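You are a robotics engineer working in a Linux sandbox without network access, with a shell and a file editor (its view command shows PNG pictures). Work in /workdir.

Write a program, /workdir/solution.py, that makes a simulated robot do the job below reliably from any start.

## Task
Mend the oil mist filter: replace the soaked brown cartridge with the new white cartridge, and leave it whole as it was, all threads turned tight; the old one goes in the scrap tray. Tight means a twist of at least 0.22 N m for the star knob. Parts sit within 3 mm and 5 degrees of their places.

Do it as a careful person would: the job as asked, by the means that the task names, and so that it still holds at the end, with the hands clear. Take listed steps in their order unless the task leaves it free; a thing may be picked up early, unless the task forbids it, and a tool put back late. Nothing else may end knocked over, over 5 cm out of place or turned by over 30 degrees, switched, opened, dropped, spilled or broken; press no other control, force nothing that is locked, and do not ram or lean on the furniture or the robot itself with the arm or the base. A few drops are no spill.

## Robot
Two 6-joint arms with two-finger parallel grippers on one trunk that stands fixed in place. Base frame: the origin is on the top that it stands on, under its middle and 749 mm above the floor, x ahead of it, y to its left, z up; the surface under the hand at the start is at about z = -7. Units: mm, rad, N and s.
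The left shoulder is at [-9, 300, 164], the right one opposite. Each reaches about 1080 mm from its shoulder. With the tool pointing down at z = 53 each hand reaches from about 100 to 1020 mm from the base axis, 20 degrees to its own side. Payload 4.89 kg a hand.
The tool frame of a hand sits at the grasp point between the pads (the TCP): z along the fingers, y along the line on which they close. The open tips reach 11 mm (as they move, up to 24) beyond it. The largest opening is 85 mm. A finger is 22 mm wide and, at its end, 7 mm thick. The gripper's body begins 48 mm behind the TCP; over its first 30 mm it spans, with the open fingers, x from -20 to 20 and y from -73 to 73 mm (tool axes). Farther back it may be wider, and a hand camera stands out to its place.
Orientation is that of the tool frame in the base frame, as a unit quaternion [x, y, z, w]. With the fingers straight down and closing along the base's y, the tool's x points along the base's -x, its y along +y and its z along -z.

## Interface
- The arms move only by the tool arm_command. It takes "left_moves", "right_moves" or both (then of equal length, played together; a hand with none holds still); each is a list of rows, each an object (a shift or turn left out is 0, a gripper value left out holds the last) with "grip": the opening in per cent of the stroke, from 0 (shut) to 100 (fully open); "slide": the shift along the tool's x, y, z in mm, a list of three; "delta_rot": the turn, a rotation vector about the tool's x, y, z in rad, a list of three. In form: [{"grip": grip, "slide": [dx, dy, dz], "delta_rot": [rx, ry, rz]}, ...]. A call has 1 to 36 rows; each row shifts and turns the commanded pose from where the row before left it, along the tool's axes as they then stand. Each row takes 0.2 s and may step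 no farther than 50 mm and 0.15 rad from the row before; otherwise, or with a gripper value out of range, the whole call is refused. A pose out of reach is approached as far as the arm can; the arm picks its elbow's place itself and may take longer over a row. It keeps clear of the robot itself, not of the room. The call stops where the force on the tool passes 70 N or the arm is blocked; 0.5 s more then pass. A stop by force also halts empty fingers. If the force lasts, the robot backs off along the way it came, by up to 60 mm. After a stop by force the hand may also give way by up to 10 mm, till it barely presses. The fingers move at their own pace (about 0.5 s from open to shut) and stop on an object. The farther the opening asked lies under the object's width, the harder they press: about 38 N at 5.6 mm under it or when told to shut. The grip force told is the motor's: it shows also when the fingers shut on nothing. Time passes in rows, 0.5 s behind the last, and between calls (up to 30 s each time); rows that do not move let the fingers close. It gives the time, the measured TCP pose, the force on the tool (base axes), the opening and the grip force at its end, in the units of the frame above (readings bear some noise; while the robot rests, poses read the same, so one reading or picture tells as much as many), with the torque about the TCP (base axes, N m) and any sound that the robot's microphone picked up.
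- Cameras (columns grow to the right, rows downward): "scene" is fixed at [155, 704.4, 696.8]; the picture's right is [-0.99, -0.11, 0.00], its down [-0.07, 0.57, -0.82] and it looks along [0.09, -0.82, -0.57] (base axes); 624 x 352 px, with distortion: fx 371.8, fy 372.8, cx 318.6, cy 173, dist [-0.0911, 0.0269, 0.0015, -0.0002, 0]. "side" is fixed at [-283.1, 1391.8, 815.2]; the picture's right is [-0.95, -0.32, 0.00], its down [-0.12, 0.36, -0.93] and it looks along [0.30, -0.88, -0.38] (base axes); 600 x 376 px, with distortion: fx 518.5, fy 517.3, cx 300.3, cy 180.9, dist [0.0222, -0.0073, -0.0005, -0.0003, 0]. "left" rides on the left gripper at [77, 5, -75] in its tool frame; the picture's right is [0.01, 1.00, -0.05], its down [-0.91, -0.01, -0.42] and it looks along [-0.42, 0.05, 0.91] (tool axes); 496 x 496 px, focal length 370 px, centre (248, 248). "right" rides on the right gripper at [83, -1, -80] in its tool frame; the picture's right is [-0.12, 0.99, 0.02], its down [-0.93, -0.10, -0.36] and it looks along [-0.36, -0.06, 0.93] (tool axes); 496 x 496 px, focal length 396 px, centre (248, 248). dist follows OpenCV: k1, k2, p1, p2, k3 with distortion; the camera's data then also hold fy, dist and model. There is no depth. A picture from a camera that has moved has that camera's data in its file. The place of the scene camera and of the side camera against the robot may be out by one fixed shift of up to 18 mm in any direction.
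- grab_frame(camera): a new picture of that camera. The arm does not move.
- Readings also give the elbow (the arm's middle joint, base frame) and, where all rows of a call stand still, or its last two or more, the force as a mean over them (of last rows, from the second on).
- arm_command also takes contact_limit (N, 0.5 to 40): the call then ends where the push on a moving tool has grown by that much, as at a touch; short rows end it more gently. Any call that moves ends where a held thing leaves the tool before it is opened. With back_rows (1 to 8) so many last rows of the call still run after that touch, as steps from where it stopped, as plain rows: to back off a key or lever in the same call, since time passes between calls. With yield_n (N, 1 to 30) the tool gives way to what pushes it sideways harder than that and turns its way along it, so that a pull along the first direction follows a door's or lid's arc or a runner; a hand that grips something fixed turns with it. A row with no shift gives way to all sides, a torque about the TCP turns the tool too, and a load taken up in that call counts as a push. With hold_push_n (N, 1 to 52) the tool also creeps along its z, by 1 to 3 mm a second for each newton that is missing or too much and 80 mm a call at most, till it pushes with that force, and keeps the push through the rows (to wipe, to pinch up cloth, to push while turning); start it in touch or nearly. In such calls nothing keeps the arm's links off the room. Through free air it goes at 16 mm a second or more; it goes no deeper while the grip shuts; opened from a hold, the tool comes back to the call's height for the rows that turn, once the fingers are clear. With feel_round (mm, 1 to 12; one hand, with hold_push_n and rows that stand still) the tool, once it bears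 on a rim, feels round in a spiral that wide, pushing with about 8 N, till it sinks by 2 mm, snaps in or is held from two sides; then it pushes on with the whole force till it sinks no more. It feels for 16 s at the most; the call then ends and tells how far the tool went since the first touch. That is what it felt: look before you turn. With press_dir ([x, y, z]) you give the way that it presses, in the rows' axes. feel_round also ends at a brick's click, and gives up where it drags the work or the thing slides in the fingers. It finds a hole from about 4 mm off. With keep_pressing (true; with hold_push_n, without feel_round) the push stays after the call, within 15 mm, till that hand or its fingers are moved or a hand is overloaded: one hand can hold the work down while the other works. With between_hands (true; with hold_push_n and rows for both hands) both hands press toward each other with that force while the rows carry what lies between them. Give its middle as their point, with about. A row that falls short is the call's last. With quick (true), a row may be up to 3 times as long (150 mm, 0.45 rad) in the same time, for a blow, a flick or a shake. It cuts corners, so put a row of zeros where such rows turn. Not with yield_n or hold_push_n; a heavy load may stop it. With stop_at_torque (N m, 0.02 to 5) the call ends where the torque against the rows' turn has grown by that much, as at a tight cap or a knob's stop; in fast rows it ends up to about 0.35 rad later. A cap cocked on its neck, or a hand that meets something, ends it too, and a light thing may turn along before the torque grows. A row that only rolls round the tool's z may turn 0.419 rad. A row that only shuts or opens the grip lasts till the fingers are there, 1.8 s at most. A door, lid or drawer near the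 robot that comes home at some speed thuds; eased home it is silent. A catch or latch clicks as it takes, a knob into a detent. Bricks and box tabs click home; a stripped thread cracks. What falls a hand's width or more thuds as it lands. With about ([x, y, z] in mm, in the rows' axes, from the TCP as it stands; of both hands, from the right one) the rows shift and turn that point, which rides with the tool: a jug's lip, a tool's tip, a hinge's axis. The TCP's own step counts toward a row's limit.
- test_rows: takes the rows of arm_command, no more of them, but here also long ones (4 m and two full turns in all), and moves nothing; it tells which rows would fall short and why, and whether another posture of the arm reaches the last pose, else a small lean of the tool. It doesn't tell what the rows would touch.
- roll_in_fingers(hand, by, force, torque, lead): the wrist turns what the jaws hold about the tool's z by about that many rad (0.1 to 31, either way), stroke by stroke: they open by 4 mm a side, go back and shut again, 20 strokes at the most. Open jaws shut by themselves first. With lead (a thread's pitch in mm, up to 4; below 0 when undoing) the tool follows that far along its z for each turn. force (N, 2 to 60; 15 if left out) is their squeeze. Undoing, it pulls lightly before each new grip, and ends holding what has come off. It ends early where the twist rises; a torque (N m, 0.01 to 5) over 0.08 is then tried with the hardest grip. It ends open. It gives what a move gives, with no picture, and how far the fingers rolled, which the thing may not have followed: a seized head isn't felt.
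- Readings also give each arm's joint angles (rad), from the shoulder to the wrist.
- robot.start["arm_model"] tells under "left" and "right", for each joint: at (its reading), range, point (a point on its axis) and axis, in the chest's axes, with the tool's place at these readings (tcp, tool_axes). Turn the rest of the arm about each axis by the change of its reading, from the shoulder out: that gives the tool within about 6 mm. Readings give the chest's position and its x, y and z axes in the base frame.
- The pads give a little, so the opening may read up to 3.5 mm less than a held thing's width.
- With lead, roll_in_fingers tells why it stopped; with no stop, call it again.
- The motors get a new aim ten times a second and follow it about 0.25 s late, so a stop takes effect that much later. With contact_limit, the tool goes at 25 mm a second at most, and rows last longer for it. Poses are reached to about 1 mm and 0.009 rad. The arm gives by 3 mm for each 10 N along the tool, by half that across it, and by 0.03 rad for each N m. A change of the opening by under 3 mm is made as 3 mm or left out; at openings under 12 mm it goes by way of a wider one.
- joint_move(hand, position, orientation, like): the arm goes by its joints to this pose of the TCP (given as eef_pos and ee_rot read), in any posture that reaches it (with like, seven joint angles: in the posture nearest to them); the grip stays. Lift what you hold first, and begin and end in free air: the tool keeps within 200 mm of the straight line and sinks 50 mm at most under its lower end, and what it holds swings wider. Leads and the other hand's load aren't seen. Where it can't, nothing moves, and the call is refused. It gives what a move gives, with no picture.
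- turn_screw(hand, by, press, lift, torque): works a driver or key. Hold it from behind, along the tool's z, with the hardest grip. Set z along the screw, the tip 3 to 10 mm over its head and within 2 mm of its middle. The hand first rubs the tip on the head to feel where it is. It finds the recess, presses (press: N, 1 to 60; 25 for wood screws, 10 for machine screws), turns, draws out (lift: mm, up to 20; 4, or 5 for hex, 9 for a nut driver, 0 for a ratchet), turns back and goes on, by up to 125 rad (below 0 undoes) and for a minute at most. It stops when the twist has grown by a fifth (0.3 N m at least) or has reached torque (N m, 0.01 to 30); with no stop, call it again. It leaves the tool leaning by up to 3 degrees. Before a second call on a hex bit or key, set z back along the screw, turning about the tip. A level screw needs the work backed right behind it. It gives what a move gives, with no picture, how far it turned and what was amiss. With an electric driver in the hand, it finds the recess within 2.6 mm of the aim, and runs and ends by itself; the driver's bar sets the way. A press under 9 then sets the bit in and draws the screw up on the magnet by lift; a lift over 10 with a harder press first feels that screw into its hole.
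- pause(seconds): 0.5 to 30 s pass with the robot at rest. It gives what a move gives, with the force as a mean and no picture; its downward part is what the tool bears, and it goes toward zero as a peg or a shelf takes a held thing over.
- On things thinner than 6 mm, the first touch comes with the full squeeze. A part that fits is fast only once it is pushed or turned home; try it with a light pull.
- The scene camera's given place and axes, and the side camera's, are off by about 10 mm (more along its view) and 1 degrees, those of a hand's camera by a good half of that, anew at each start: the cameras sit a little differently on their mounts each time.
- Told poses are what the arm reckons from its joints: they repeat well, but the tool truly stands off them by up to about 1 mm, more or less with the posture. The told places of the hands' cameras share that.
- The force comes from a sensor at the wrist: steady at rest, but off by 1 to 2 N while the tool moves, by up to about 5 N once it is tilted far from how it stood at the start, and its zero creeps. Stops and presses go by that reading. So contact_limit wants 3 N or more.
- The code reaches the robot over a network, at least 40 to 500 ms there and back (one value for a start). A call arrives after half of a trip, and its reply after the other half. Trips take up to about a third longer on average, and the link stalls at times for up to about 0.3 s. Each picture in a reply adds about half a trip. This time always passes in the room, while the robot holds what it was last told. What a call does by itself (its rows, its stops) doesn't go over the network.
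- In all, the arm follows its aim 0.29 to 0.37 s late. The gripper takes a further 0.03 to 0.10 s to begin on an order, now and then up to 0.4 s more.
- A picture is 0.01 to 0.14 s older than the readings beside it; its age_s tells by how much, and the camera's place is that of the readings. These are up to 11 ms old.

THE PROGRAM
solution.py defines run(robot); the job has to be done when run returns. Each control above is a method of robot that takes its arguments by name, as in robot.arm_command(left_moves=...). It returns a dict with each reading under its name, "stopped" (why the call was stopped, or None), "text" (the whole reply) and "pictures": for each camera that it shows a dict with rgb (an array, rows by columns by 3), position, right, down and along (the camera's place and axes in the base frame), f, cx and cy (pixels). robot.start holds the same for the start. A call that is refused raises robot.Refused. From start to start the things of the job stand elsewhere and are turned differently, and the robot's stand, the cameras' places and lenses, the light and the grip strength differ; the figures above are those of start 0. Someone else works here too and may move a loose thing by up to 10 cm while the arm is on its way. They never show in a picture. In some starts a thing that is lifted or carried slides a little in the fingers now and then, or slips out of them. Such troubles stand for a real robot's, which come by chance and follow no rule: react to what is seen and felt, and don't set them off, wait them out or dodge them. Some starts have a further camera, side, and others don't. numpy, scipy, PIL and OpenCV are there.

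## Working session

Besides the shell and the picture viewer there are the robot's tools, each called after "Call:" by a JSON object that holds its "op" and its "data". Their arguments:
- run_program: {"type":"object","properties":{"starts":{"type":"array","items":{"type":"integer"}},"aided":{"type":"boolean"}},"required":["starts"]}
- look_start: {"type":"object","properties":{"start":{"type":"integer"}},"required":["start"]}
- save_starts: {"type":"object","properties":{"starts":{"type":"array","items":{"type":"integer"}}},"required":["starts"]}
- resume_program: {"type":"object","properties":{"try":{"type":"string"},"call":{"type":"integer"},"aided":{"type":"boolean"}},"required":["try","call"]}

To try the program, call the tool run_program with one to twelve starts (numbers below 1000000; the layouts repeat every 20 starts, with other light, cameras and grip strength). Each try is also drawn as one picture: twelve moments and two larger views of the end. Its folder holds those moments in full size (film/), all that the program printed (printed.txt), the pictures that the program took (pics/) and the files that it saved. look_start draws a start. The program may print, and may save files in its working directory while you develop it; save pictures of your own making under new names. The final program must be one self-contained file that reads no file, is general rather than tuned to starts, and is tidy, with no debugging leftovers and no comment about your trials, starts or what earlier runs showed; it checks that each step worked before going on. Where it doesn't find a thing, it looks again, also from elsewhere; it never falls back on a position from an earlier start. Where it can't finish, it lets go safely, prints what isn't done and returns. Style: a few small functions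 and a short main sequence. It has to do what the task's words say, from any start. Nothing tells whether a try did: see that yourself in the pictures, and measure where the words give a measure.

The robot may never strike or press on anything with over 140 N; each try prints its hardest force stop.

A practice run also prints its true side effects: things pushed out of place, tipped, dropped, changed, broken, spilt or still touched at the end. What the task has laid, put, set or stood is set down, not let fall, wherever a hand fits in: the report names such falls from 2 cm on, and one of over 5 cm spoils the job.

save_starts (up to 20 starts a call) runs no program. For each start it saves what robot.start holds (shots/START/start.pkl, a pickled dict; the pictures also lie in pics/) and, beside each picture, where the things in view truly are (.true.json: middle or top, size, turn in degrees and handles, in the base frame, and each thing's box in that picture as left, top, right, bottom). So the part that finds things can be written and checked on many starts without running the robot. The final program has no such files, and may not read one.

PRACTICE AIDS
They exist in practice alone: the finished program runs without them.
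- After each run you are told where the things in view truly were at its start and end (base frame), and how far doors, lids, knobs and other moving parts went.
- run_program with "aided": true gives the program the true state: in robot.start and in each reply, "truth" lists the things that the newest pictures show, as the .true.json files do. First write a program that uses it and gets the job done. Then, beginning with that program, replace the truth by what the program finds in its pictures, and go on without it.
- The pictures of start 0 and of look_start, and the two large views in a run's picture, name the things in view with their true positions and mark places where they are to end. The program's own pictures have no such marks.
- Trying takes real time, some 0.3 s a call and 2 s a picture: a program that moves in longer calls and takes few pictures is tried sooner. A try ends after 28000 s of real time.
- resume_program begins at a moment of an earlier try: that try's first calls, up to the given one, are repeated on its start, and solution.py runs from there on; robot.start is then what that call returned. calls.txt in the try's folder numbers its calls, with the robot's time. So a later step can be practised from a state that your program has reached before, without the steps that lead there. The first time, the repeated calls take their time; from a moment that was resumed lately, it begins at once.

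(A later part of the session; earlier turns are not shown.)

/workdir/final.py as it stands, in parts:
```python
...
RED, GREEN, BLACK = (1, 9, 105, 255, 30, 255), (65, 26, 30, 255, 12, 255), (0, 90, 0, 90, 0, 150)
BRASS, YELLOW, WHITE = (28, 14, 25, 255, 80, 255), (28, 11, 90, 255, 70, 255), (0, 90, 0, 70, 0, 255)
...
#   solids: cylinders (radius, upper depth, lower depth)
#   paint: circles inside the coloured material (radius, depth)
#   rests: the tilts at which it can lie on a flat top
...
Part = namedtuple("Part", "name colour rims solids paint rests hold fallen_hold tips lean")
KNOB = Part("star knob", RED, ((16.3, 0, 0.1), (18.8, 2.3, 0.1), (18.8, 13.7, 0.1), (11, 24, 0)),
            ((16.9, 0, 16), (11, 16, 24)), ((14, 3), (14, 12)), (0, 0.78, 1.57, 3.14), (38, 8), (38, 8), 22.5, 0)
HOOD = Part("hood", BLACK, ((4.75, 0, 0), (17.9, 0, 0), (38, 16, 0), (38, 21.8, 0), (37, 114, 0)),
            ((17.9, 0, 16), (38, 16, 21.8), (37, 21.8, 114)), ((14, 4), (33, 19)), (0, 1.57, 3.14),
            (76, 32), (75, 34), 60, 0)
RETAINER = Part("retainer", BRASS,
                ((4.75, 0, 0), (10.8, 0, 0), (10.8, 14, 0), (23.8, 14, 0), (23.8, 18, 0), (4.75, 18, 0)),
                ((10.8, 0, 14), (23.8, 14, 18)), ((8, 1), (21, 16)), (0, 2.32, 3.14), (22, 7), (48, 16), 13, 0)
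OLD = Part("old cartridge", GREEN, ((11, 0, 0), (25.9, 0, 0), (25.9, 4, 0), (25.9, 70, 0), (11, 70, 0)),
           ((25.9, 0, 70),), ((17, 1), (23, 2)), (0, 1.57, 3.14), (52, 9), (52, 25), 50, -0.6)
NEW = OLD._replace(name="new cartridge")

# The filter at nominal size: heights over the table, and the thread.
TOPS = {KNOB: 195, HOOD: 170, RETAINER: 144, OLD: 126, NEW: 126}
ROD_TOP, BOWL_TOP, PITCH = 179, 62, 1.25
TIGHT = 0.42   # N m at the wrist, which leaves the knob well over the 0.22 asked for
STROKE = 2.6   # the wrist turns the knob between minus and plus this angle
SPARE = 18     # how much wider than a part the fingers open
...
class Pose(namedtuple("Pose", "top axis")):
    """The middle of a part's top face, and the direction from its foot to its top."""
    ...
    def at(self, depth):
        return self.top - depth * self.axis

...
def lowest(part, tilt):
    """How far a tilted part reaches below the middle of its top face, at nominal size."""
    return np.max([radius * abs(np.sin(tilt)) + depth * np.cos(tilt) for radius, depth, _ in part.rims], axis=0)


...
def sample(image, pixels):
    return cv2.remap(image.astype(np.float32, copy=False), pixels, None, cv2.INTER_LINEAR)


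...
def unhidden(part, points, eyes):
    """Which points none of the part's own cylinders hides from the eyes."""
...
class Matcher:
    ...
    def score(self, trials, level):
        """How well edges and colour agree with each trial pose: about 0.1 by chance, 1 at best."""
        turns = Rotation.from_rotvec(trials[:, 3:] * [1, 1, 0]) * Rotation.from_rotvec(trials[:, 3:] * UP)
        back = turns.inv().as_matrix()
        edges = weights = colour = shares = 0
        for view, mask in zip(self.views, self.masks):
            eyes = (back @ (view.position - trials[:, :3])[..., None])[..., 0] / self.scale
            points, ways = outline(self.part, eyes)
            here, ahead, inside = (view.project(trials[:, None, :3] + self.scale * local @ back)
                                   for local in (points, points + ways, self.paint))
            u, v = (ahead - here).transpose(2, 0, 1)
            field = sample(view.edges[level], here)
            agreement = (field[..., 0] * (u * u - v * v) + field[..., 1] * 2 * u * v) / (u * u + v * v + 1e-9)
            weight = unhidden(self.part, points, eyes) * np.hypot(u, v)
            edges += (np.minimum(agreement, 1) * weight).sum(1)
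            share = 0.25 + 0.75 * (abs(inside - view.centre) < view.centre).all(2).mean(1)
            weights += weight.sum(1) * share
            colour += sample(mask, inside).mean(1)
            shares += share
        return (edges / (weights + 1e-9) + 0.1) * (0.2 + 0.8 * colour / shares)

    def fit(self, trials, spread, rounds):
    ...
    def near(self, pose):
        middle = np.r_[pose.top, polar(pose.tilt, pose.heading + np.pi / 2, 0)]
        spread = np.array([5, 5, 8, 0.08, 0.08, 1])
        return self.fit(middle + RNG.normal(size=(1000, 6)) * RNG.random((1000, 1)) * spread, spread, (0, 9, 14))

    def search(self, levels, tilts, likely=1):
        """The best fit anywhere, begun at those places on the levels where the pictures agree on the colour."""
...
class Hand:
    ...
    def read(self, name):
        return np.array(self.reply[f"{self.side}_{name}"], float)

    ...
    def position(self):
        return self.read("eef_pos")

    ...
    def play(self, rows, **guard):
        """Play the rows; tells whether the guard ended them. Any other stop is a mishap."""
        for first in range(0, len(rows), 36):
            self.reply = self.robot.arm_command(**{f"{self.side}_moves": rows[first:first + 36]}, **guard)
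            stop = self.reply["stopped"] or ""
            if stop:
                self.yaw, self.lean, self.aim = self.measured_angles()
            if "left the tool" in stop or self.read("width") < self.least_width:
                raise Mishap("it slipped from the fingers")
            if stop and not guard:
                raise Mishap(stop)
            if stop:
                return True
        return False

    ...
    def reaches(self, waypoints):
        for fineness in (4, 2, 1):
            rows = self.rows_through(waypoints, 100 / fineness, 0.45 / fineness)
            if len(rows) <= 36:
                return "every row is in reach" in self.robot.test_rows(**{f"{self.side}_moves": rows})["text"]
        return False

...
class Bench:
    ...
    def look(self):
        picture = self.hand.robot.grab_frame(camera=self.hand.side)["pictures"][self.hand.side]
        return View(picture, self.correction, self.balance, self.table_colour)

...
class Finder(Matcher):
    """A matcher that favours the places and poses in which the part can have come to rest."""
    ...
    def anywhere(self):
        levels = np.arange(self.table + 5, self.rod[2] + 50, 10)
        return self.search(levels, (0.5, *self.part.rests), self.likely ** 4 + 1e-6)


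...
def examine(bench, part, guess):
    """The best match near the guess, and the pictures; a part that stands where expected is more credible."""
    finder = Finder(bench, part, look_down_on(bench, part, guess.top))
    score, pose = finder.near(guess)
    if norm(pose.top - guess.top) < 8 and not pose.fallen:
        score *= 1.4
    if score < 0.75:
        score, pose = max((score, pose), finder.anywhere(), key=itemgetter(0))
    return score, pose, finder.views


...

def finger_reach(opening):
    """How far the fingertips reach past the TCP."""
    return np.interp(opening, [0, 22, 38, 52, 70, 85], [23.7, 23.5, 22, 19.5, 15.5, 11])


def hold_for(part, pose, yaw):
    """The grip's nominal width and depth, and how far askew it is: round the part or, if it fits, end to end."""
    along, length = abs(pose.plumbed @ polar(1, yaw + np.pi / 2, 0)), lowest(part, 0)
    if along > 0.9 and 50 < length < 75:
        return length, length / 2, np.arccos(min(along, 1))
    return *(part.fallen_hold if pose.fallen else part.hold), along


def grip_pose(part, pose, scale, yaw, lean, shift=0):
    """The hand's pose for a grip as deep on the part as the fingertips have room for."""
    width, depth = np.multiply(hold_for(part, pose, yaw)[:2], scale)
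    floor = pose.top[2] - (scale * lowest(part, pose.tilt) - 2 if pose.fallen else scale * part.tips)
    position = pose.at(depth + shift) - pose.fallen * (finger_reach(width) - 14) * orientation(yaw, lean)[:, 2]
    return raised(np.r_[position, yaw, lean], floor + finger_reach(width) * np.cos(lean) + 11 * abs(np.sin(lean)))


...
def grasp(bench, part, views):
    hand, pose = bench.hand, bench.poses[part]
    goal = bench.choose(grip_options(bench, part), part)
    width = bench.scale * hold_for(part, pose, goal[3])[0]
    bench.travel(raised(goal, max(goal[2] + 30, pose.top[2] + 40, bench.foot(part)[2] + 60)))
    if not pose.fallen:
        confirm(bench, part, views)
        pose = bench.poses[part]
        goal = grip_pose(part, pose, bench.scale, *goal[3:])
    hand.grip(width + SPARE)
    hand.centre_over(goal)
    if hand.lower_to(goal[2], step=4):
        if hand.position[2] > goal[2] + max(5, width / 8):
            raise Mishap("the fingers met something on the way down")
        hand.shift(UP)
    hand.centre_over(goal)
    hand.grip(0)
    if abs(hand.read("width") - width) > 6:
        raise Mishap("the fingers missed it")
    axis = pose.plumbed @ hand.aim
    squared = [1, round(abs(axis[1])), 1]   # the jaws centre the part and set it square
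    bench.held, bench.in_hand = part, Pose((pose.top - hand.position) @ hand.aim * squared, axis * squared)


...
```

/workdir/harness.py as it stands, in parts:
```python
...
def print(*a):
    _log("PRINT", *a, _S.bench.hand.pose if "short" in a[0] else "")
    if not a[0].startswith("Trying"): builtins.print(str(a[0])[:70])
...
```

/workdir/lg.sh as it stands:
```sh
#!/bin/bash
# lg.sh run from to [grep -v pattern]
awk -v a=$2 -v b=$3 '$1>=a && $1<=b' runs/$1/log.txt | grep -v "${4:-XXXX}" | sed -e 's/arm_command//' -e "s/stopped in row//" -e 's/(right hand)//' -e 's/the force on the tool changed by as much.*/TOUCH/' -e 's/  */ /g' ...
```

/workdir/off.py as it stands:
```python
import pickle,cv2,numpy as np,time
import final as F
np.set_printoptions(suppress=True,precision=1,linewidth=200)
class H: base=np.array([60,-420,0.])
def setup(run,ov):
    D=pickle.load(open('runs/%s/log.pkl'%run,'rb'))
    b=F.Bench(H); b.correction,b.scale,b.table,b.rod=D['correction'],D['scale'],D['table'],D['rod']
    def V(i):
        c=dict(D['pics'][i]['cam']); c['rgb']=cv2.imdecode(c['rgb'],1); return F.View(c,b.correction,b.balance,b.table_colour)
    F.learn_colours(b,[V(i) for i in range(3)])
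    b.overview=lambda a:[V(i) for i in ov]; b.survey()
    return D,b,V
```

View /workdir/pics/m1.png

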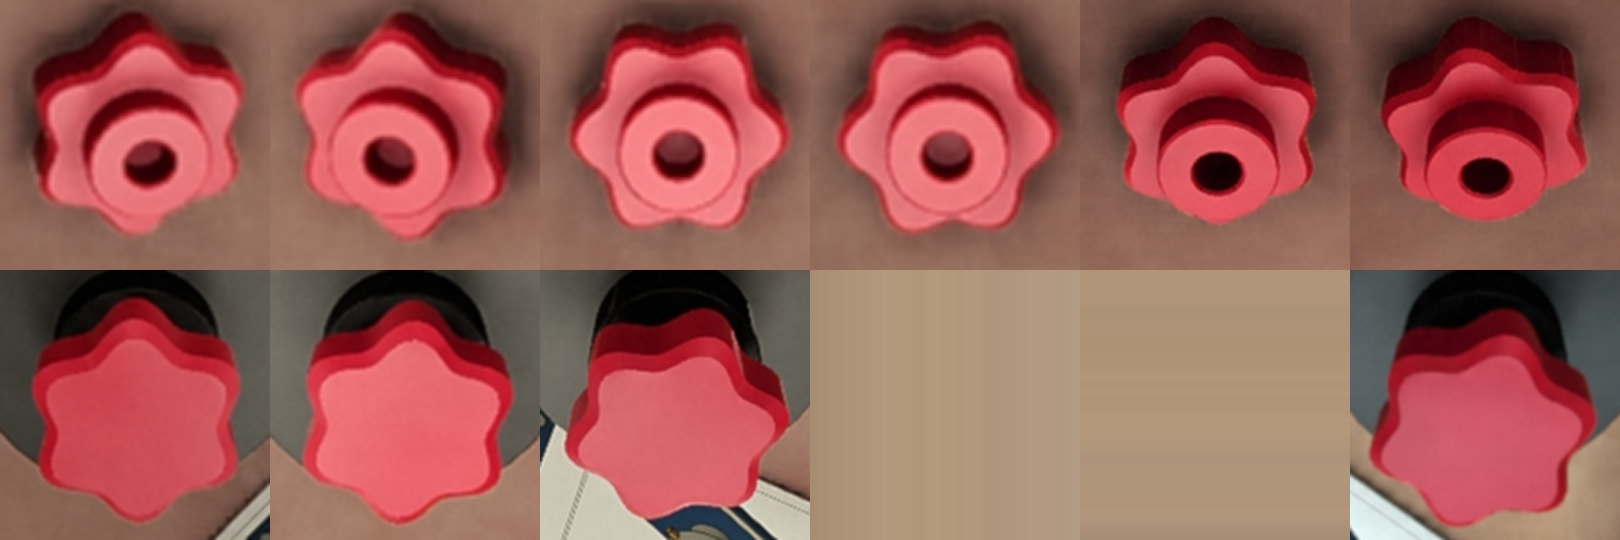

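```bash
cd /workdir && cat > c9.py <<'E'
import sys,numpy as np,final as F,cv2
from off import setup
cases=[]
for a in "027_start42:25:26 027_start42:32:33 027_start49:44:45 027_start49:134:135 024_start14:71:72 024_start14:25:26 024_start14:46:47 027_start27:23:24 027_start44:23:24 027_start48:23:24 027_start42:17:18".split():
    run,*ids=a.split(':'); D,b,V=setup(run,(0,1,2)); T=D['pics'][int(ids[1])]['T']['star knob']; cases.append((b,[V(int(i)) for i in ids],T))
base=((16.3, 0, 0.1), (18.8, 2.3, 0.1), (18.8, 13.7, 0.1))
print([T['tilt'] for _,_,T in cases])
for r,h,extra in ((11,None,()),(10,4.3,((10,16,0),)),(10,4.3,((10,16,0),(16.3,16,.1))),(10,4.3,((16.3,16,.1),)),(9.5,4,((9.5,16,0),(16.3,16,.1)))):
    K=F.KNOB._replace(rims=base+extra+((r,24,0),)+(((h,24,0),) if h else ()),solids=((16.9,0,16),(r,16,24)))
    o=''
    for b,vs,T in cases:
        f=F.Finder(b,K,vs); c=np.array(T['centre']); R=[f.near(F.Pose(c+s*12*b.scale*F.UP,s*F.UP)) for s in (1,-1)]
        if T['tilt']==43: R.append(f.search(np.arange(b.table+5,30,10),[.78]))
        k=0 if T['tilt']<10 else -1
        o+='  '+'/'.join('%.0f'%(100*x[0]) for x in R)+' z%.1f'%(R[k][1].at(12*b.scale)-c)[2]
    print(r,len(extra),o,flush=True)
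E
python c9.py
```

```text
[180, 180, 180, 180, 180, 43, 43, 0, 0, 0, 0]
11 0   43/54 z-1.5  48/52 z-1.9  56/59 z0.3  52/58 z1.8  54/56 z-0.6  48/47/67 z-0.3  56/55/68 z0.5  50/45 z-3.9  64/19 z-2.3  79/59 z1.0  79/19 z-0.5
10 1   43/57 z-2.0  49/55 z-1.6  54/62 z1.1  53/61 z1.1  55/54 z-0.3  48/40/67 z-0.3  56/47/67 z0.6  51/37 z-0.4  61/19 z-8.6  79/47 z1.0  79/17 z-0.5
10 2   42/55 z-1.6  48/53 z0.7  55/59 z2.4  51/59 z2.2  54/52 z0.9  48/37/66 z-0.2  55/42/66 z1.1  51/39 z-2.0  62/13 z-2.5  76/57 z1.1  74/16 z-0.6
10 1   42/55 z-1.6  49/54 z0.7  55/59 z2.1  55/60 z2.0  54/51 z0.8  47/38/66 z-0.2  55/44/66 z1.2  51/41 z-0.5  61/16 z-9.2  76/60 z1.0  74/14 z-0.5
9.5 2   42/51 z-1.1  47/50 z2.0  55/57 z3.5  53/58 z2.9  54/50 z1.0  48/37/66 z-0.0  54/43/66 z1.5  50/39 z0.3  63/14 z-2.1  76/56 z1.1  74/14 z-0.5
```

```bash
cd /workdir && python - <<'E'
s=open('final.py').read()
def rep(a,b,n=1):
    global s
    assert s.count(a)==n,(s.count(a),a)
    s=s.replace(a,b)
a=s.index('KNOB = Part('); b=s.index('NEW = OLD')
s=s[:a]+'''KNOB = Part("star knob", RED,
            rims=((16.3, 0, 0.1), (18.8, 2.3, 0.1), (18.8, 13.7, 0.1), (10, 16, 0), (10, 24, 0), (4.3, 24, 0)),
            solids=((16.9, 0, 16), (10, 16, 24)), paint=((14, 3), (14, 12), (4, 0), (8, 0)),
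            rests=(0, 0.78, 1.57, 3.14), hold=(38, 8), fallen_hold=(38, 8), tips=22.5, lean=0)
HOOD = Part("hood", BLACK,
            rims=((4.75, 0, 0), (17.9, 0, 0), (38, 16, 0), (38, 21.8, 0), (37, 114, 0)),
            solids=((17.9, 0, 16), (38, 16, 21.8), (37, 21.8, 114)), paint=((14, 4), (33, 19)),
            rests=(0, 1.57, 3.14), hold=(76, 32), fallen_hold=(75, 34), tips=60, lean=0)
RETAINER = Part("retainer", BRASS,
                rims=((4.75, 0, 0), (10.8, 0, 0), (10.8, 14, 0), (23.8, 14, 0), (23.8, 18, 0), (4.75, 18, 0)),
                solids=((10.8, 0, 14), (23.8, 14, 18)), paint=((8, 1), (21, 16), (11, 18), (16, 18)),
                rests=(0, 2.32, 3.14), hold=(22, 3), fallen_hold=(48, 16), tips=12.5, lean=0)
OLD = Part("old cartridge", GREEN,
           rims=((11, 0, 0), (25.9, 0, 0), (25.9, 4, 0), (25.9, 70, 0), (11, 70, 0)),
           solids=((25.9, 0, 70),), paint=((17, 1), (23, 2)),
           rests=(0, 1.57, 3.14), hold=(52, 9), fallen_hold=(52, 25), tips=50, lean=-0.6)
'''+s[b:]
rep("#   paint: circles inside the coloured material (radius, depth)","#   paint: circles in the coloured material (radius, depth); those on its surface lie on plain faces")
rep("edges = weights = colour = shares = 0","edges = weights = colour = clutter = shares = 0")
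rep('''            shares += share
        return (edges / (weights + 1e-9) + 0.1) * (0.2 + 0.8 * colour / shares)
''','''            clutter += (norm(sample(view.edges[2], inside), axis=2) * unhidden(self.part, self.paint, eyes)).mean(1)
            shares += share
        return (edges / (weights + 1e-9) + 0.1 - clutter / shares) * (0.2 + 0.8 * colour / shares)
''')
rep('''    if norm(pose.top - guess.top) < 8 and not pose.fallen:
        score *= 1.4
    if score < 0.75:
        score, pose = max((score, pose), finder.anywhere(), key=itemgetter(0))
''','''    if score < 0.65:
        score, pose = max((score, pose), finder.anywhere(), key=itemgetter(0))
    if norm(pose.top - guess.top) < 8 and not pose.fallen:
        score *= 1.4
''')
rep('''def finger_reach(opening):
    """How far the fingertips reach past the TCP."""
    return np.interp(opening, [0, 22, 38, 52, 70, 85], [23.7, 23.5, 22, 19.5, 15.5, 11])
''','''def finger_reach(opening, lean=0):
    """How far the fingertips reach below the TCP."""
    length = np.interp(opening, [0, 22, 38, 52, 70, 85], [23.7, 23.5, 22, 19.5, 15.5, 11])
    return length * np.cos(lean) + 11 * abs(np.sin(lean))
''')
rep("floor + finger_reach(width) * np.cos(lean) + 11 * abs(np.sin(lean)))","floor + finger_reach(width, lean))")
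rep("    width = bench.scale * hold_for(part, pose, goal[3])[0]\n","    width, depth = np.multiply(hold_for(part, pose, goal[3])[:2], bench.scale)\n")
rep("if hand.position[2] > goal[2] + max(5, width / 8):","if hand.position[2] > max(goal[2] + 3, pose.at(depth)[2] - 2 + finger_reach(width, hand.lean)):")
open('final.py','w').write(s)
s=open('c9.py').read()
s=s.replace("027_start27:23:24 027_start44:23:24 027_start48:23:24","027_start48:23:24 027_start27:17:18 027_start46:23:24")
a=s.index("for r,h,extra"); b=s.index("    o=''")
open('c9.py','w').write(s[:a]+"for r,extra in ((0,()),):\n    K=F.KNOB\n"+s[b:])
E
python c9.py
cat > c10.py <<'E'
# close looks on record: score of the true pose, best rival, and error
import sys,glob,re,numpy as np,final as F
from off import setup
N={F.KNOB:"star knob",F.HOOD:"filter hood",F.RETAINER:"brass retainer",F.OLD:"soaked brown cartridge",F.NEW:"white cartridge"}
for d in sys.argv[1:]:
    D,b,V=setup(d,(0,1,2)); o=d[-2:]
    for p in (F.KNOB,F.RETAINER):
        o+=' |'
        for m in list(re.finditer(r'near %s \[(\d+), (\d+)\] (\S+) \[(.*?)\] tilt (\S+) err \[(.*?)\] tilt 0'%p.name,open('runs/'+d+'/log.txt').read()))[:4]:
            if float(m[3])<.35: continue
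            f=F.Finder(b,p,[V(int(m[1])),V(int(m[2]))]); c=np.array(D['pics'][int(m[2])]['T'][N[p]]['centre']); h=b.scale*F.lowest(p,0)/2
            R=[f.near(F.Pose(c+s*h*F.UP,s*F.UP)) for s in (1,-1)]
            o+=' %s>%.0f/%.0f e%.1f'%(m[3][2:],R[0][0]*100,R[1][0]*100,np.linalg.norm(R[0][1].at(h)-c))
    print(o,flush=True)
E
export OMP_NUM_THREADS=1; (python c10.py 027_start{27,41,42,43} 022_start10 > /tmp/a.txt & python c10.py 027_start{44,46,49} 022_start2 026_start37 > /tmp/b.txt; wait); cat /tmp/a.txt /tmp/b.txt
```

```text
[180, 180, 180, 180, 180, 43, 43, 0, 0, 0, 0]
0 0   30/57 z-1.9  33/55 z-1.6  41/62 z1.2  38/62 z1.1  45/54 z-1.7  40/40/58 z-0.4  50/46/60 z0.8  78/48 z0.9  71/13 z0.1  74/46 z-0.8  77/15 z-0.4
27 | 74>71/16 e0.8 75>73/46 e0.9 75>73/46 e0.2 75>72/47 e0.4 | 65>65/5 e0.7 71>73/32 e0.7 70>72/32 e0.9 64>64/12 e0.6
41 | 75>72/15 e0.7 82>78/50 e0.8 81>78/51 e1.0 75>70/17 e0.7 | 66>67/8 e0.7 79>79/30 e0.5 79>80/29 e1.3
42 | 79>77/15 e0.5 | 61>61/13 e0.7 77>77/28 e0.8 78>78/28 e1.4 63>62/13 e1.0
43 | 78>76/15 e0.3 79>76/50 e0.8 80>77/49 e1.1 80>77/48 e0.8 | 64>65/11 e0.7 73>76/31 e0.8 71>75/33 e0.5
10 | 70>66/13 e0.7 74>71/46 e0.8 74>70/46 e0.8 69>65/13 e1.1 | 62>63/11 e0.8 57>73/30 e0.5 58>73/31 e0.5 60>62/10 e0.8
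44 | 76>72/13 e0.8 76>73/18 e1.0 77>72/12 e1.1 73>71/43 e1.3 | 60>62/5 e1.7 55>56/7 e0.6 61>62/13 e0.8 58>59/7 e1.2
46 | 80>76/18 e0.7 76>74/46 e1.4 | 63>63/6 e1.2 61>63/10 e0.5 62>63/7 e0.9 77>77/31 e1.0
49 | 83>81/19 e1.5 | 69>70/12 e1.1 79>79/32 e2.4 80>80/32 e2.5
t2 | 79>77/15 e0.4 78>76/47 e1.4 78>76/47 e1.1 80>77/16 e0.6 | 67>66/10 e0.3 74>70/33 e1.0 73>73/34 e0.5
37 | 72>68/15 e0.3 77>76/47 e1.9 76>75/46 e1.6 72>70/16 e0.3 | 62>63/9 e0.9 69>70/38 e1.5 68>68/38 e2.0 56>57/4 e1.0
```

```bash
cd /workdir && grep -h CAL runs/027*/log.txt | sed 's/.*zoom/zoom/'; ./lg.sh 027_start40 140 270 "test\|near" | cut -c1-120 | head -20; cp final.py solution.py; awk 'length>120' final.py; python -m pyflakes final.py 2>/dev/null
```

```text
zoom 0.004 s 0.929 table -5.8 [324.6 -72.2 160.4] true s 0.935 table -6.0
zoom -0.001 s 1.036 table -4.1 [ 222.7 -113.8  181.4] true s 1.047 table -7.0
zoom 0.009 s 1.041 table -0.2 [316.2 -67.5 186.2] true s 1.053 table -1.0
zoom -0.000 s 1.069 table -6.8 [295.  -78.9 184.6] true s 1.082 table -10.0
zoom 0.002 s 1.040 table -2.1 [256.1 -78.  184. ] true s 1.041 table -3.0
zoom 0.008 s 0.936 table -8.1 [ 247.7 -120.6  159.5] true s 0.941 table -8.0
zoom -0.001 s 0.957 table -4.0 [ 269.8 -138.5  167.2] true s 0.959 table -5.0
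zoom 0.009 s 0.992 table -2.6 [ 273.7 -157.3  175. ] true s 1.000 table -3.0
zoom -0.001 s 1.032 table -7.5 [263.9 -74.6 177.3] true s 1.041 table -9.0
zoom 0.001 s 1.069 table 1.5 [ 316.5 -147.7  192.8] true s 1.071 table -2.0
 140 302 DROP hood from [334. 75. 228.] rests [186.0, 178.0, 55.0] tilt 141
 140 302 PRINT Trying the hood again: drop 
 160 327 search hood [33, 34] 0.27 [188.7 202. 36.1] tilt 87.8 err [35.2 -25.4 -21.2] tilt 141
 168 343 search hood [37, 36, 35] 0.22 [188.1 203.7 42.4] tilt 97.4 err [29.2 -26.2 -5. ] tilt 141
 175 360 search hood [38, 39] 0.35 [194.1 214.7 9.7] tilt 140.1 err [-1.2 -0.1 -0. ] tilt 141
 175 360 search hood [37, 36, 35] 0.18 [230.3 -99.9 -4.9] tilt 178.5 err [44. -279.4 -0.8] tilt 141
 182 383 search hood [40, 41] 0.28 [359.6 110.4 35.6] tilt 89.8 err [117.1 -50.3 -19.6] tilt 141
 182 383 search hood [37, 36, 35] 0.15 [27.8 -13.5 -5.5] tilt 172.6 err [-153.4 -185.6 -1.9] tilt 141
 188 402 search hood [42, 43] 0.20 [-76.1 4.9 44.1] tilt 88.5 err [-260.9 -232.2 -12.4] tilt 141
 196 419 search hood [46, 45, 44] 0.25 [193.4 208. -7.6] tilt 178.8 err [7.5 31.3 -3.5] tilt 141
 203 436 search hood [47, 48] 0.36 [194.2 213.9 9.3] tilt 141.6 err [-1.4 0.4 0.6] tilt 141
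 203 436 FOUND hood [194.2 213.9 9.3] seat [-28.6 327.7 -162.8] tilt 141.6 err [-1.4 0.4 0.6] tilt 141
 209 452 search hood [49, 50] 0.30 [172.7 229.8 29.9] tilt 91.4 err [13.1 -1. -23.6] tilt 141
 217 468 search hood [53, 52, 51] 0.22 [188. 204.3 41.5] tilt 97.3 err [28.6 -26. -6. ] tilt 141
 224 485 search hood [54, 55] 0.27 [185.5 215.7 42.9] tilt 96.9 err [25.3 -14.9 -4.9] tilt 141
 224 485 search hood [53, 52, 51] 0.17 [231.4 -100.5 -4.1] tilt 178.5 err [45.4 -280. -0. ] tilt 141
 231 504 search hood [56, 57] 0.16 [165.5 183.8 35.1] tilt 93.3 err [10.3 -44.5 -16.5] tilt 141
 231 504 search hood [53, 52, 51] 0.18 [19.7 2.1 -6.6] tilt 172.5 err [-158.6 -176.7 -3. ] tilt 141
 237 523 search hood [58, 59] 0.19 [258.6 -110.5 41.8] tilt 84.1 err [14. -284.4 -19.3] tilt 141
 245 540 search hood [62, 61, 60] 0.28 [191.8 208.9 -6.9] tilt 173.6 err [12.4 30.2 -3.2] tilt 141
        votes = np.ravel(likely * votes / (ndimage.uniform_filter(votes.mean(0), 20) + 0.05))   # small patches count too
        """Of the options (a cost, a hand pose and an opening), the cheapest that leaves the arm room and is in reach."""
```

Call:
{"op": "run_program", "data": {"starts": [50,51,52,53,54,55,56,57,58,59,60,61]}}

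```text
start 50: the program ran to its end; ended at 546 s after 265 calls; force stops 0; side effects: none; picture: runs/028_start50/film.png
truly, at the start (base frame, mm): white cartridge middle [328.0, 23.0, 28.0], turned -112.0 degrees; brass retainer middle [300.0, -113.0, 128.0], turned -90.0 degrees; filter hood middle [300.0, -113.0, 106.0], turned -90.0 degrees; star knob middle [300.0, -113.0, 175.0], turned 131.0 degrees; soaked brown cartridge middle [300.0, -113.0, 84.0], turned -90.0 degrees; mist scrap top [275.0, 242.0, -3.0], turned -96.0 degrees; leaflet middle [483.0, -14.0, 116.0], turned -92.0 degrees
truly, at the end (base frame, mm): white cartridge middle [328.0, 23.0, 28.0], turned -112.0 degrees; brass retainer middle [300.0, -113.0, 128.0], turned -90.0 degrees; filter hood middle [264.0, -564.0, 31.0], turned 174.0 degrees; star knob middle [148.0, -134.0, 5.0], turned -76.0 degrees; soaked brown cartridge middle [300.0, -113.0, 84.0], turned -90.0 degrees; mist scrap top [275.0, 242.0, -3.0], turned -96.0 degrees
Trying the hood again: it slipped from the fingers
Stopped: the hood is nowhere to be seen. Not done: take off the hood; take off the retainer; put the old cartridge in the tray; fit the new cartridge; refit the retainer; refit the hood; screw the knob tight; see that the old cartridge is still in the tray.

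start 51: the program ran to its end; ended at 979 s after 524 calls; force stops 0; side effects: none; picture: runs/028_start51/film.png
truly, at the start (base frame, mm): white cartridge middle [330.0, 32.0, 28.0], turned -55.0 degrees; brass retainer middle [194.0, -139.0, 122.0], turned -93.0 degrees; filter hood middle [194.0, -139.0, 102.0], turned -93.0 degrees; star knob middle [194.0, -139.0, 166.0], turned -93.0 degrees; soaked brown cartridge middle [194.0, -139.0, 81.0], turned -93.0 degrees; mist scrap top [175.0, 218.0, -1.0], turned -93.0 degrees; leaflet middle [423.0, -266.0, 129.0], turned -97.0 degrees
truly, at the end (base frame, mm): white cartridge middle [194.0, -138.0, 81.0], turned 25.0 degrees; brass retainer middle [194.0, -138.0, 122.0], turned -94.0 degrees; filter hood middle [194.0, -138.0, 102.0], turned -43.0 degrees; star knob middle [194.0, -139.0, 166.0], turned -138.0 degrees; soaked brown cartridge middle [176.0, 222.0, 32.0], turned -120.0 degrees; mist scrap top [175.0, 218.0, -1.0], turned -93.0 degrees; scrap tray middle [175.0, 218.0, 10.0], turned -93.0 degrees
Trying the old cartridge again: it slipped from the fingers
Trying the hood again: it is no longer where it was
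The filter is mended and the old cartridge is in the tray.

start 52: the program ran to its end; ended at 1058 s after 505 calls; force stops 0; side effects: none; picture: runs/028_start52/film.png
truly, at the start (base frame, mm): white cartridge middle [220.0, 65.0, 33.0], turned 126.0 degrees; brass retainer middle [330.0, -99.0, 140.0], turned -84.0 degrees; filter hood middle [330.0, -99.0, 116.0], turned -84.0 degrees; star knob middle [330.0, -99.0, 191.0], turned -48.0 degrees; soaked brown cartridge middle [330.0, -99.0, 93.0], turned -84.0 degrees; mist scrap top [276.0, 222.0, 0.0], turned -94.0 degrees; leaflet middle [523.0, -7.0, 130.0], turned -89.0 degrees
truly, at the end (base frame, mm): white cartridge middle [330.0, -99.0, 93.0], turned -131.0 degrees; brass retainer middle [329.0, -98.0, 140.0], turned -81.0 degrees; filter hood middle [329.0, -98.0, 116.0], turned -84.0 degrees; star knob middle [330.0, -99.0, 190.0], turned -104.0 degrees; soaked brown cartridge middle [277.0, 224.0, 37.0], turned -107.0 degrees; mist scrap top [276.0, 222.0, 0.0], turned -94.0 degrees; scrap tray middle [276.0, 222.0, 11.0], turned -94.0 degrees; leaflet middle [523.0, -7.0, 130.0], turned -89.0 degrees
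Trying the new cartridge again: it is no longer where it was
The filter is mended and the old cartridge is in the tray.

start 53: the program ran to its end; ended at 982 s after 461 calls; force stops 0; side effects: none; picture: runs/028_start53/film.png
truly, at the start (base frame, mm): white cartridge middle [196.0, -19.0, 27.0], turned -133.0 degrees; brass retainer middle [293.0, -171.0, 122.0], turned -102.0 degrees; filter hood middle [293.0, -171.0, 101.0], turned -102.0 degrees; star knob middle [293.0, -171.0, 167.0], turned 104.0 degrees; soaked brown cartridge middle [293.0, -171.0, 80.0], turned -102.0 degrees; mist scrap top [339.0, 183.0, -3.0], turned -104.0 degrees; leaflet middle [473.0, -266.0, 127.0], turned -99.0 degrees
truly, at the end (base frame, mm): white cartridge middle [294.0, -171.0, 80.0], turned 44.0 degrees; brass retainer middle [293.0, -171.0, 122.0], turned -17.0 degrees; filter hood middle [293.0, -170.0, 101.0], turned -85.0 degrees; star knob middle [293.0, -171.0, 167.0], turned -129.0 degrees; soaked brown cartridge middle [341.0, 185.0, 31.0], turned 12.0 degrees; mist scrap top [339.0, 183.0, -3.0], turned -104.0 degrees; scrap tray middle [339.0, 183.0, 8.0], turned -104.0 degrees
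The filter is mended and the old cartridge is in the tray.

start 54: the program ran to its end; ended at 1117 s after 491 calls; force stops 0; side effects: none; picture: runs/028_start54/film.png
truly, at the start (base frame, mm): white cartridge middle [283.0, -8.0, 26.0], turned -147.0 degrees; brass retainer middle [240.0, -116.0, 122.0], turned -100.0 degrees; filter hood middle [240.0, -116.0, 101.0], turned -100.0 degrees; star knob middle [240.0, -116.0, 169.0], turned 140.0 degrees; soaked brown cartridge middle [240.0, -116.0, 80.0], turned -100.0 degrees; mist scrap top [321.0, 129.0, -3.0], turned 119.0 degrees; leaflet middle [491.0, -238.0, 122.0], turned -104.0 degrees; scrap tray middle [321.0, 129.0, 8.0], turned 119.0 degrees
truly, at the end (base frame, mm): white cartridge middle [241.0, -116.0, 80.0], turned -87.0 degrees; brass retainer middle [240.0, -116.0, 122.0], turned -131.0 degrees; filter hood middle [240.0, -116.0, 101.0], turned -114.0 degrees; star knob middle [240.0, -116.0, 167.0], turned -44.0 degrees; soaked brown cartridge middle [322.0, 132.0, 30.0], turned -100.0 degrees; mist scrap top [321.0, 129.0, -3.0], turned 119.0 degrees; scrap tray middle [321.0, 129.0, 8.0], turned 119.0 degrees; leaflet middle [491.0, -238.0, 122.0], turned -104.0 degrees
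Trying the retainer again: it slipped from the fingers
The filter is mended and the old cartridge is in the tray.

start 55: the program ran to its end; ended at 988 s after 459 calls; force stops 0; side effects: none; picture: runs/028_start55/film.png
truly, at the start (base frame, mm): white cartridge middle [121.0, 56.0, 30.0], turned -34.0 degrees; brass retainer middle [291.0, -96.0, 125.0], turned -84.0 degrees; filter hood middle [291.0, -96.0, 104.0], turned -84.0 degrees; star knob middle [291.0, -96.0, 173.0], turned 48.0 degrees; soaked brown cartridge middle [291.0, -96.0, 83.0], turned -84.0 degrees; mist scrap top [238.0, 244.0, 0.0], turned -81.0 degrees; leaflet middle [490.0, -156.0, 122.0], turned -77.0 degrees
truly, at the end (base frame, mm): white cartridge middle [291.0, -97.0, 83.0], turned 20.0 degrees; brass retainer middle [291.0, -96.0, 125.0], turned -1.0 degrees; filter hood middle [291.0, -96.0, 104.0], turned -67.0 degrees; star knob middle [291.0, -96.0, 170.0], turned 120.0 degrees; soaked brown cartridge middle [237.0, 245.0, 34.0], turned -107.0 degrees; mist scrap top [238.0, 244.0, 0.0], turned -81.0 degrees; scrap tray middle [238.0, 244.0, 11.0], turned -81.0 degrees
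The filter is mended and the old cartridge is in the tray.

start 56: the program ran to its end; ended at 924 s after 470 calls; force stops 0; side effects: none; picture: runs/028_start56/film.png
truly, at the start (base frame, mm): white cartridge middle [254.0, 8.0, 34.0], turned -25.0 degrees; brass retainer middle [348.0, -110.0, 141.0], turned -99.0 degrees; filter hood middle [348.0, -110.0, 117.0], turned -99.0 degrees; star knob middle [348.0, -110.0, 191.0], turned 71.0 degrees; soaked brown cartridge middle [348.0, -110.0, 94.0], turned -99.0 degrees; mist scrap top [318.0, 138.0, 1.0], turned -177.0 degrees; leaflet middle [591.0, -60.0, 124.0], turned -88.0 degrees; scrap tray middle [318.0, 138.0, 12.0], turned -177.0 degrees
truly, at the end (base frame, mm): white cartridge middle [348.0, -111.0, 94.0], turned -61.0 degrees; brass retainer middle [348.0, -111.0, 141.0], turned -98.0 degrees; filter hood middle [348.0, -110.0, 117.0], turned -99.0 degrees; star knob middle [348.0, -110.0, 191.0], turned -32.0 degrees; soaked brown cartridge middle [319.0, 141.0, 38.0], turned -57.0 degrees; mist scrap top [318.0, 138.0, 1.0], turned -177.0 degrees; scrap tray middle [318.0, 138.0, 12.0], turned -177.0 degrees; leaflet middle [591.0, -60.0, 124.0], turned -88.0 degrees
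The filter is mended and the old cartridge is in the tray.

start 57: the program ran to its end; ended at 902 s after 493 calls; force stops 0; side effects: none; picture: runs/028_start57/film.png
truly, at the start (base frame, mm): white cartridge middle [232.0, -54.0, 32.0], turned 168.0 degrees; brass retainer middle [360.0, -77.0, 125.0], turned -90.0 degrees; filter hood middle [360.0, -77.0, 105.0], turned -90.0 degrees; star knob middle [360.0, -77.0, 169.0], turned -90.0 degrees; soaked brown cartridge middle [360.0, -77.0, 84.0], turned -90.0 degrees; mist scrap top [375.0, 87.0, 4.0], turned 91.0 degrees; leaflet middle [597.0, -51.0, 134.0], turned -99.0 degrees; scrap tray middle [375.0, 87.0, 16.0], turned 91.0 degrees
truly, at the end (base frame, mm): white cartridge middle [361.0, -76.0, 84.0], turned -137.0 degrees; brass retainer middle [361.0, -77.0, 125.0], turned -80.0 degrees; filter hood middle [360.0, -77.0, 105.0], turned -90.0 degrees; star knob middle [360.0, -77.0, 169.0], turned 21.0 degrees; soaked brown cartridge middle [381.0, 86.0, 37.0], turned -112.0 degrees; mist scrap top [375.0, 87.0, 4.0], turned 91.0 degrees; scrap tray middle [375.0, 87.0, 16.0], turned 91.0 degrees; leaflet middle [597.0, -51.0, 134.0], turned -99.0 degrees
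Trying the retainer again: it slipped from the fingers
The filter is mended and the old cartridge is in the tray.

start 58: the program ran to its end; ended at 1088 s after 494 calls; force stops 0; side effects: none; picture: runs/028_start58/film.png
truly, at the start (base frame, mm): white cartridge middle [331.0, 86.0, 31.0], turned -157.0 degrees; brass retainer middle [311.0, -44.0, 137.0], turned -92.0 degrees; filter hood middle [311.0, -44.0, 114.0], turned -92.0 degrees; star knob middle [311.0, -44.0, 187.0], turned -92.0 degrees; soaked brown cartridge middle [311.0, -44.0, 91.0], turned -92.0 degrees; mist scrap top [287.0, 197.0, -2.0], turned 172.0 degrees; leaflet middle [571.0, 1.0, 135.0], turned -90.0 degrees
truly, at the end (base frame, mm): white cartridge middle [311.0, -44.0, 91.0], turned -148.0 degrees; brass retainer middle [312.0, -44.0, 137.0], turned -93.0 degrees; filter hood middle [311.0, -44.0, 114.0], turned -149.0 degrees; star knob middle [311.0, -44.0, 187.0], turned -79.0 degrees; soaked brown cartridge middle [288.0, 197.0, 35.0], turned -124.0 degrees; scrap tray middle [287.0, 197.0, 9.0], turned 172.0 degrees; leaflet middle [571.0, 1.0, 135.0], turned -90.0 degrees
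Trying the hood again: it is no longer where it was
The filter is mended and the old cartridge is in the tray.

start 59: the program ran to its end; ended at 992 s after 489 calls; force stops 0; side effects: none; picture: runs/028_start59/film.png
truly, at the start (base frame, mm): white cartridge middle [184.0, -67.0, 28.0], turned -28.0 degrees; brass retainer middle [321.0, -130.0, 125.0], turned -97.0 degrees; filter hood middle [321.0, -130.0, 104.0], turned -97.0 degrees; star knob middle [321.0, -130.0, 173.0], turned -107.0 degrees; soaked brown cartridge middle [321.0, -130.0, 83.0], turned -97.0 degrees; mist scrap top [365.0, 112.0, -1.0], turned 158.0 degrees; scrap tray middle [365.0, 112.0, 10.0], turned 158.0 degrees; leaflet middle [595.0, -89.0, 134.0], turned -98.0 degrees
truly, at the end (base frame, mm): white cartridge middle [321.0, -130.0, 83.0], turned -171.0 degrees; brass retainer middle [321.0, -129.0, 125.0], turned -97.0 degrees; filter hood middle [321.0, -130.0, 104.0], turned -87.0 degrees; star knob middle [321.0, -130.0, 171.0], turned -13.0 degrees; soaked brown cartridge middle [369.0, 113.0, 33.0], turned -9.0 degrees; mist scrap top [365.0, 112.0, -1.0], turned 158.0 degrees; scrap tray middle [365.0, 112.0, 10.0], turned 158.0 degrees; leaflet middle [595.0, -89.0, 134.0], turned -98.0 degrees
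Trying the retainer again: it is no longer where it was
The filter is mended and the old cartridge is in the tray.

start 60: the program ran to its end; ended at 929 s after 468 calls; force stops 0; side effects: none; picture: runs/028_start60/film.png
truly, at the start (base frame, mm): white cartridge middle [299.0, 1.0, 29.0], turned -2.0 degrees; brass retainer middle [223.0, -114.0, 134.0], turned -105.0 degrees; filter hood middle [223.0, -114.0, 111.0], turned -105.0 degrees; star knob middle [223.0, -114.0, 185.0], turned 47.0 degrees; soaked brown cartridge middle [223.0, -114.0, 88.0], turned -105.0 degrees; mist scrap top [227.0, 164.0, -3.0], turned -65.0 degrees; leaflet middle [454.0, -66.0, 120.0], turned -106.0 degrees
truly, at the end (base frame, mm): white cartridge middle [223.0, -114.0, 88.0], turned -178.0 degrees; brass retainer middle [223.0, -114.0, 134.0], turned 84.0 degrees; filter hood middle [223.0, -114.0, 111.0], turned -107.0 degrees; star knob middle [223.0, -114.0, 183.0], turned -18.0 degrees; soaked brown cartridge middle [227.0, 167.0, 33.0], turned -134.0 degrees; scrap tray middle [227.0, 164.0, 8.0], turned -65.0 degrees; leaflet middle [454.0, -66.0, 120.0], turned -106.0 degrees
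The filter is mended and the old cartridge is in the tray.

start 61: the program ran to its end; ended at 926 s after 481 calls; force stops 0; side effects: none; picture: runs/028_start61/film.png
truly, at the start (base frame, mm): white cartridge middle [208.0, 52.0, 36.0], turned -74.0 degrees; brass retainer middle [316.0, -67.0, 141.0], turned -83.0 degrees; filter hood middle [316.0, -67.0, 118.0], turned -83.0 degrees; star knob middle [316.0, -67.0, 190.0], turned -83.0 degrees; soaked brown cartridge middle [316.0, -67.0, 95.0], turned -83.0 degrees; mist scrap top [251.0, 274.0, 3.0], turned -85.0 degrees; leaflet middle [520.0, -91.0, 137.0], turned -80.0 degrees
truly, at the end (base frame, mm): white cartridge middle [316.0, -68.0, 95.0], turned -131.0 degrees; brass retainer middle [316.0, -67.0, 141.0], turned -135.0 degrees; filter hood middle [316.0, -67.0, 118.0], turned -118.0 degrees; star knob middle [316.0, -67.0, 190.0], turned 27.0 degrees; soaked brown cartridge middle [253.0, 279.0, 40.0], turned -55.0 degrees; mist scrap top [251.0, 274.0, 3.0], turned -85.0 degrees; scrap tray middle [251.0, 274.0, 13.0], turned -85.0 degrees
The filter is mended and the old cartridge is in the tray.
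```

```bash
cd /workdir && cp final.py final_v4.py; ls runs/028_start50/pics | head -5; ls runs/028_start50/pics | wc -l; cat runs/028_start50/pics/$(ls runs/028_start50/pics | grep json | tail -1) | head -c 600; echo; awk '$1>=128 && $1<=160' runs/028_start50/calls.txt | tr '\n' ';' | sed 's/arm_command/A/g; s/test_rows/T/g; s/grab_frame/G/g'
```

```text
000_left.json
000_left.png
000_right.json
000_right.png
000_scene.json
128
{"position": [614.6, -705.3, 257.1], "right": [-0.5183, 0.8549, -0.0232], "down": [0.773, 0.4799, 0.4148], "along": [0.3658, 0.197, -0.9096], "f": 384.4, "cx": 248.0, "cy": 248.0, "age_s": 0.039}
128 262.8 s A;129 262.9 s G;130 263.7 s T;131 268.7 s A;132 268.8 s G;133 269.1 s T;134 273.6 s A;135 273.7 s G;136 278.8 s T;137 281.6 s A;138 281.6 s G;139 283.9 s A;140 288.4 s A;141 290.2 s A;142 296.3 s A;143 296.5 s T;144 297.9 s A;145 300.1 s A;146 301.4 s A;147 302.8 s A;148 303.9 s A;149 304.0 s T;150 305.7 s A;151 307.0 s A;152 307.1 s T;153 308.2 s A;154 310.1 s A;155 310.2 s G;156 312.4 s A;157 312.5 s G;158 314.9 s A;159 315.0 s G;160 315.3 s T;
```

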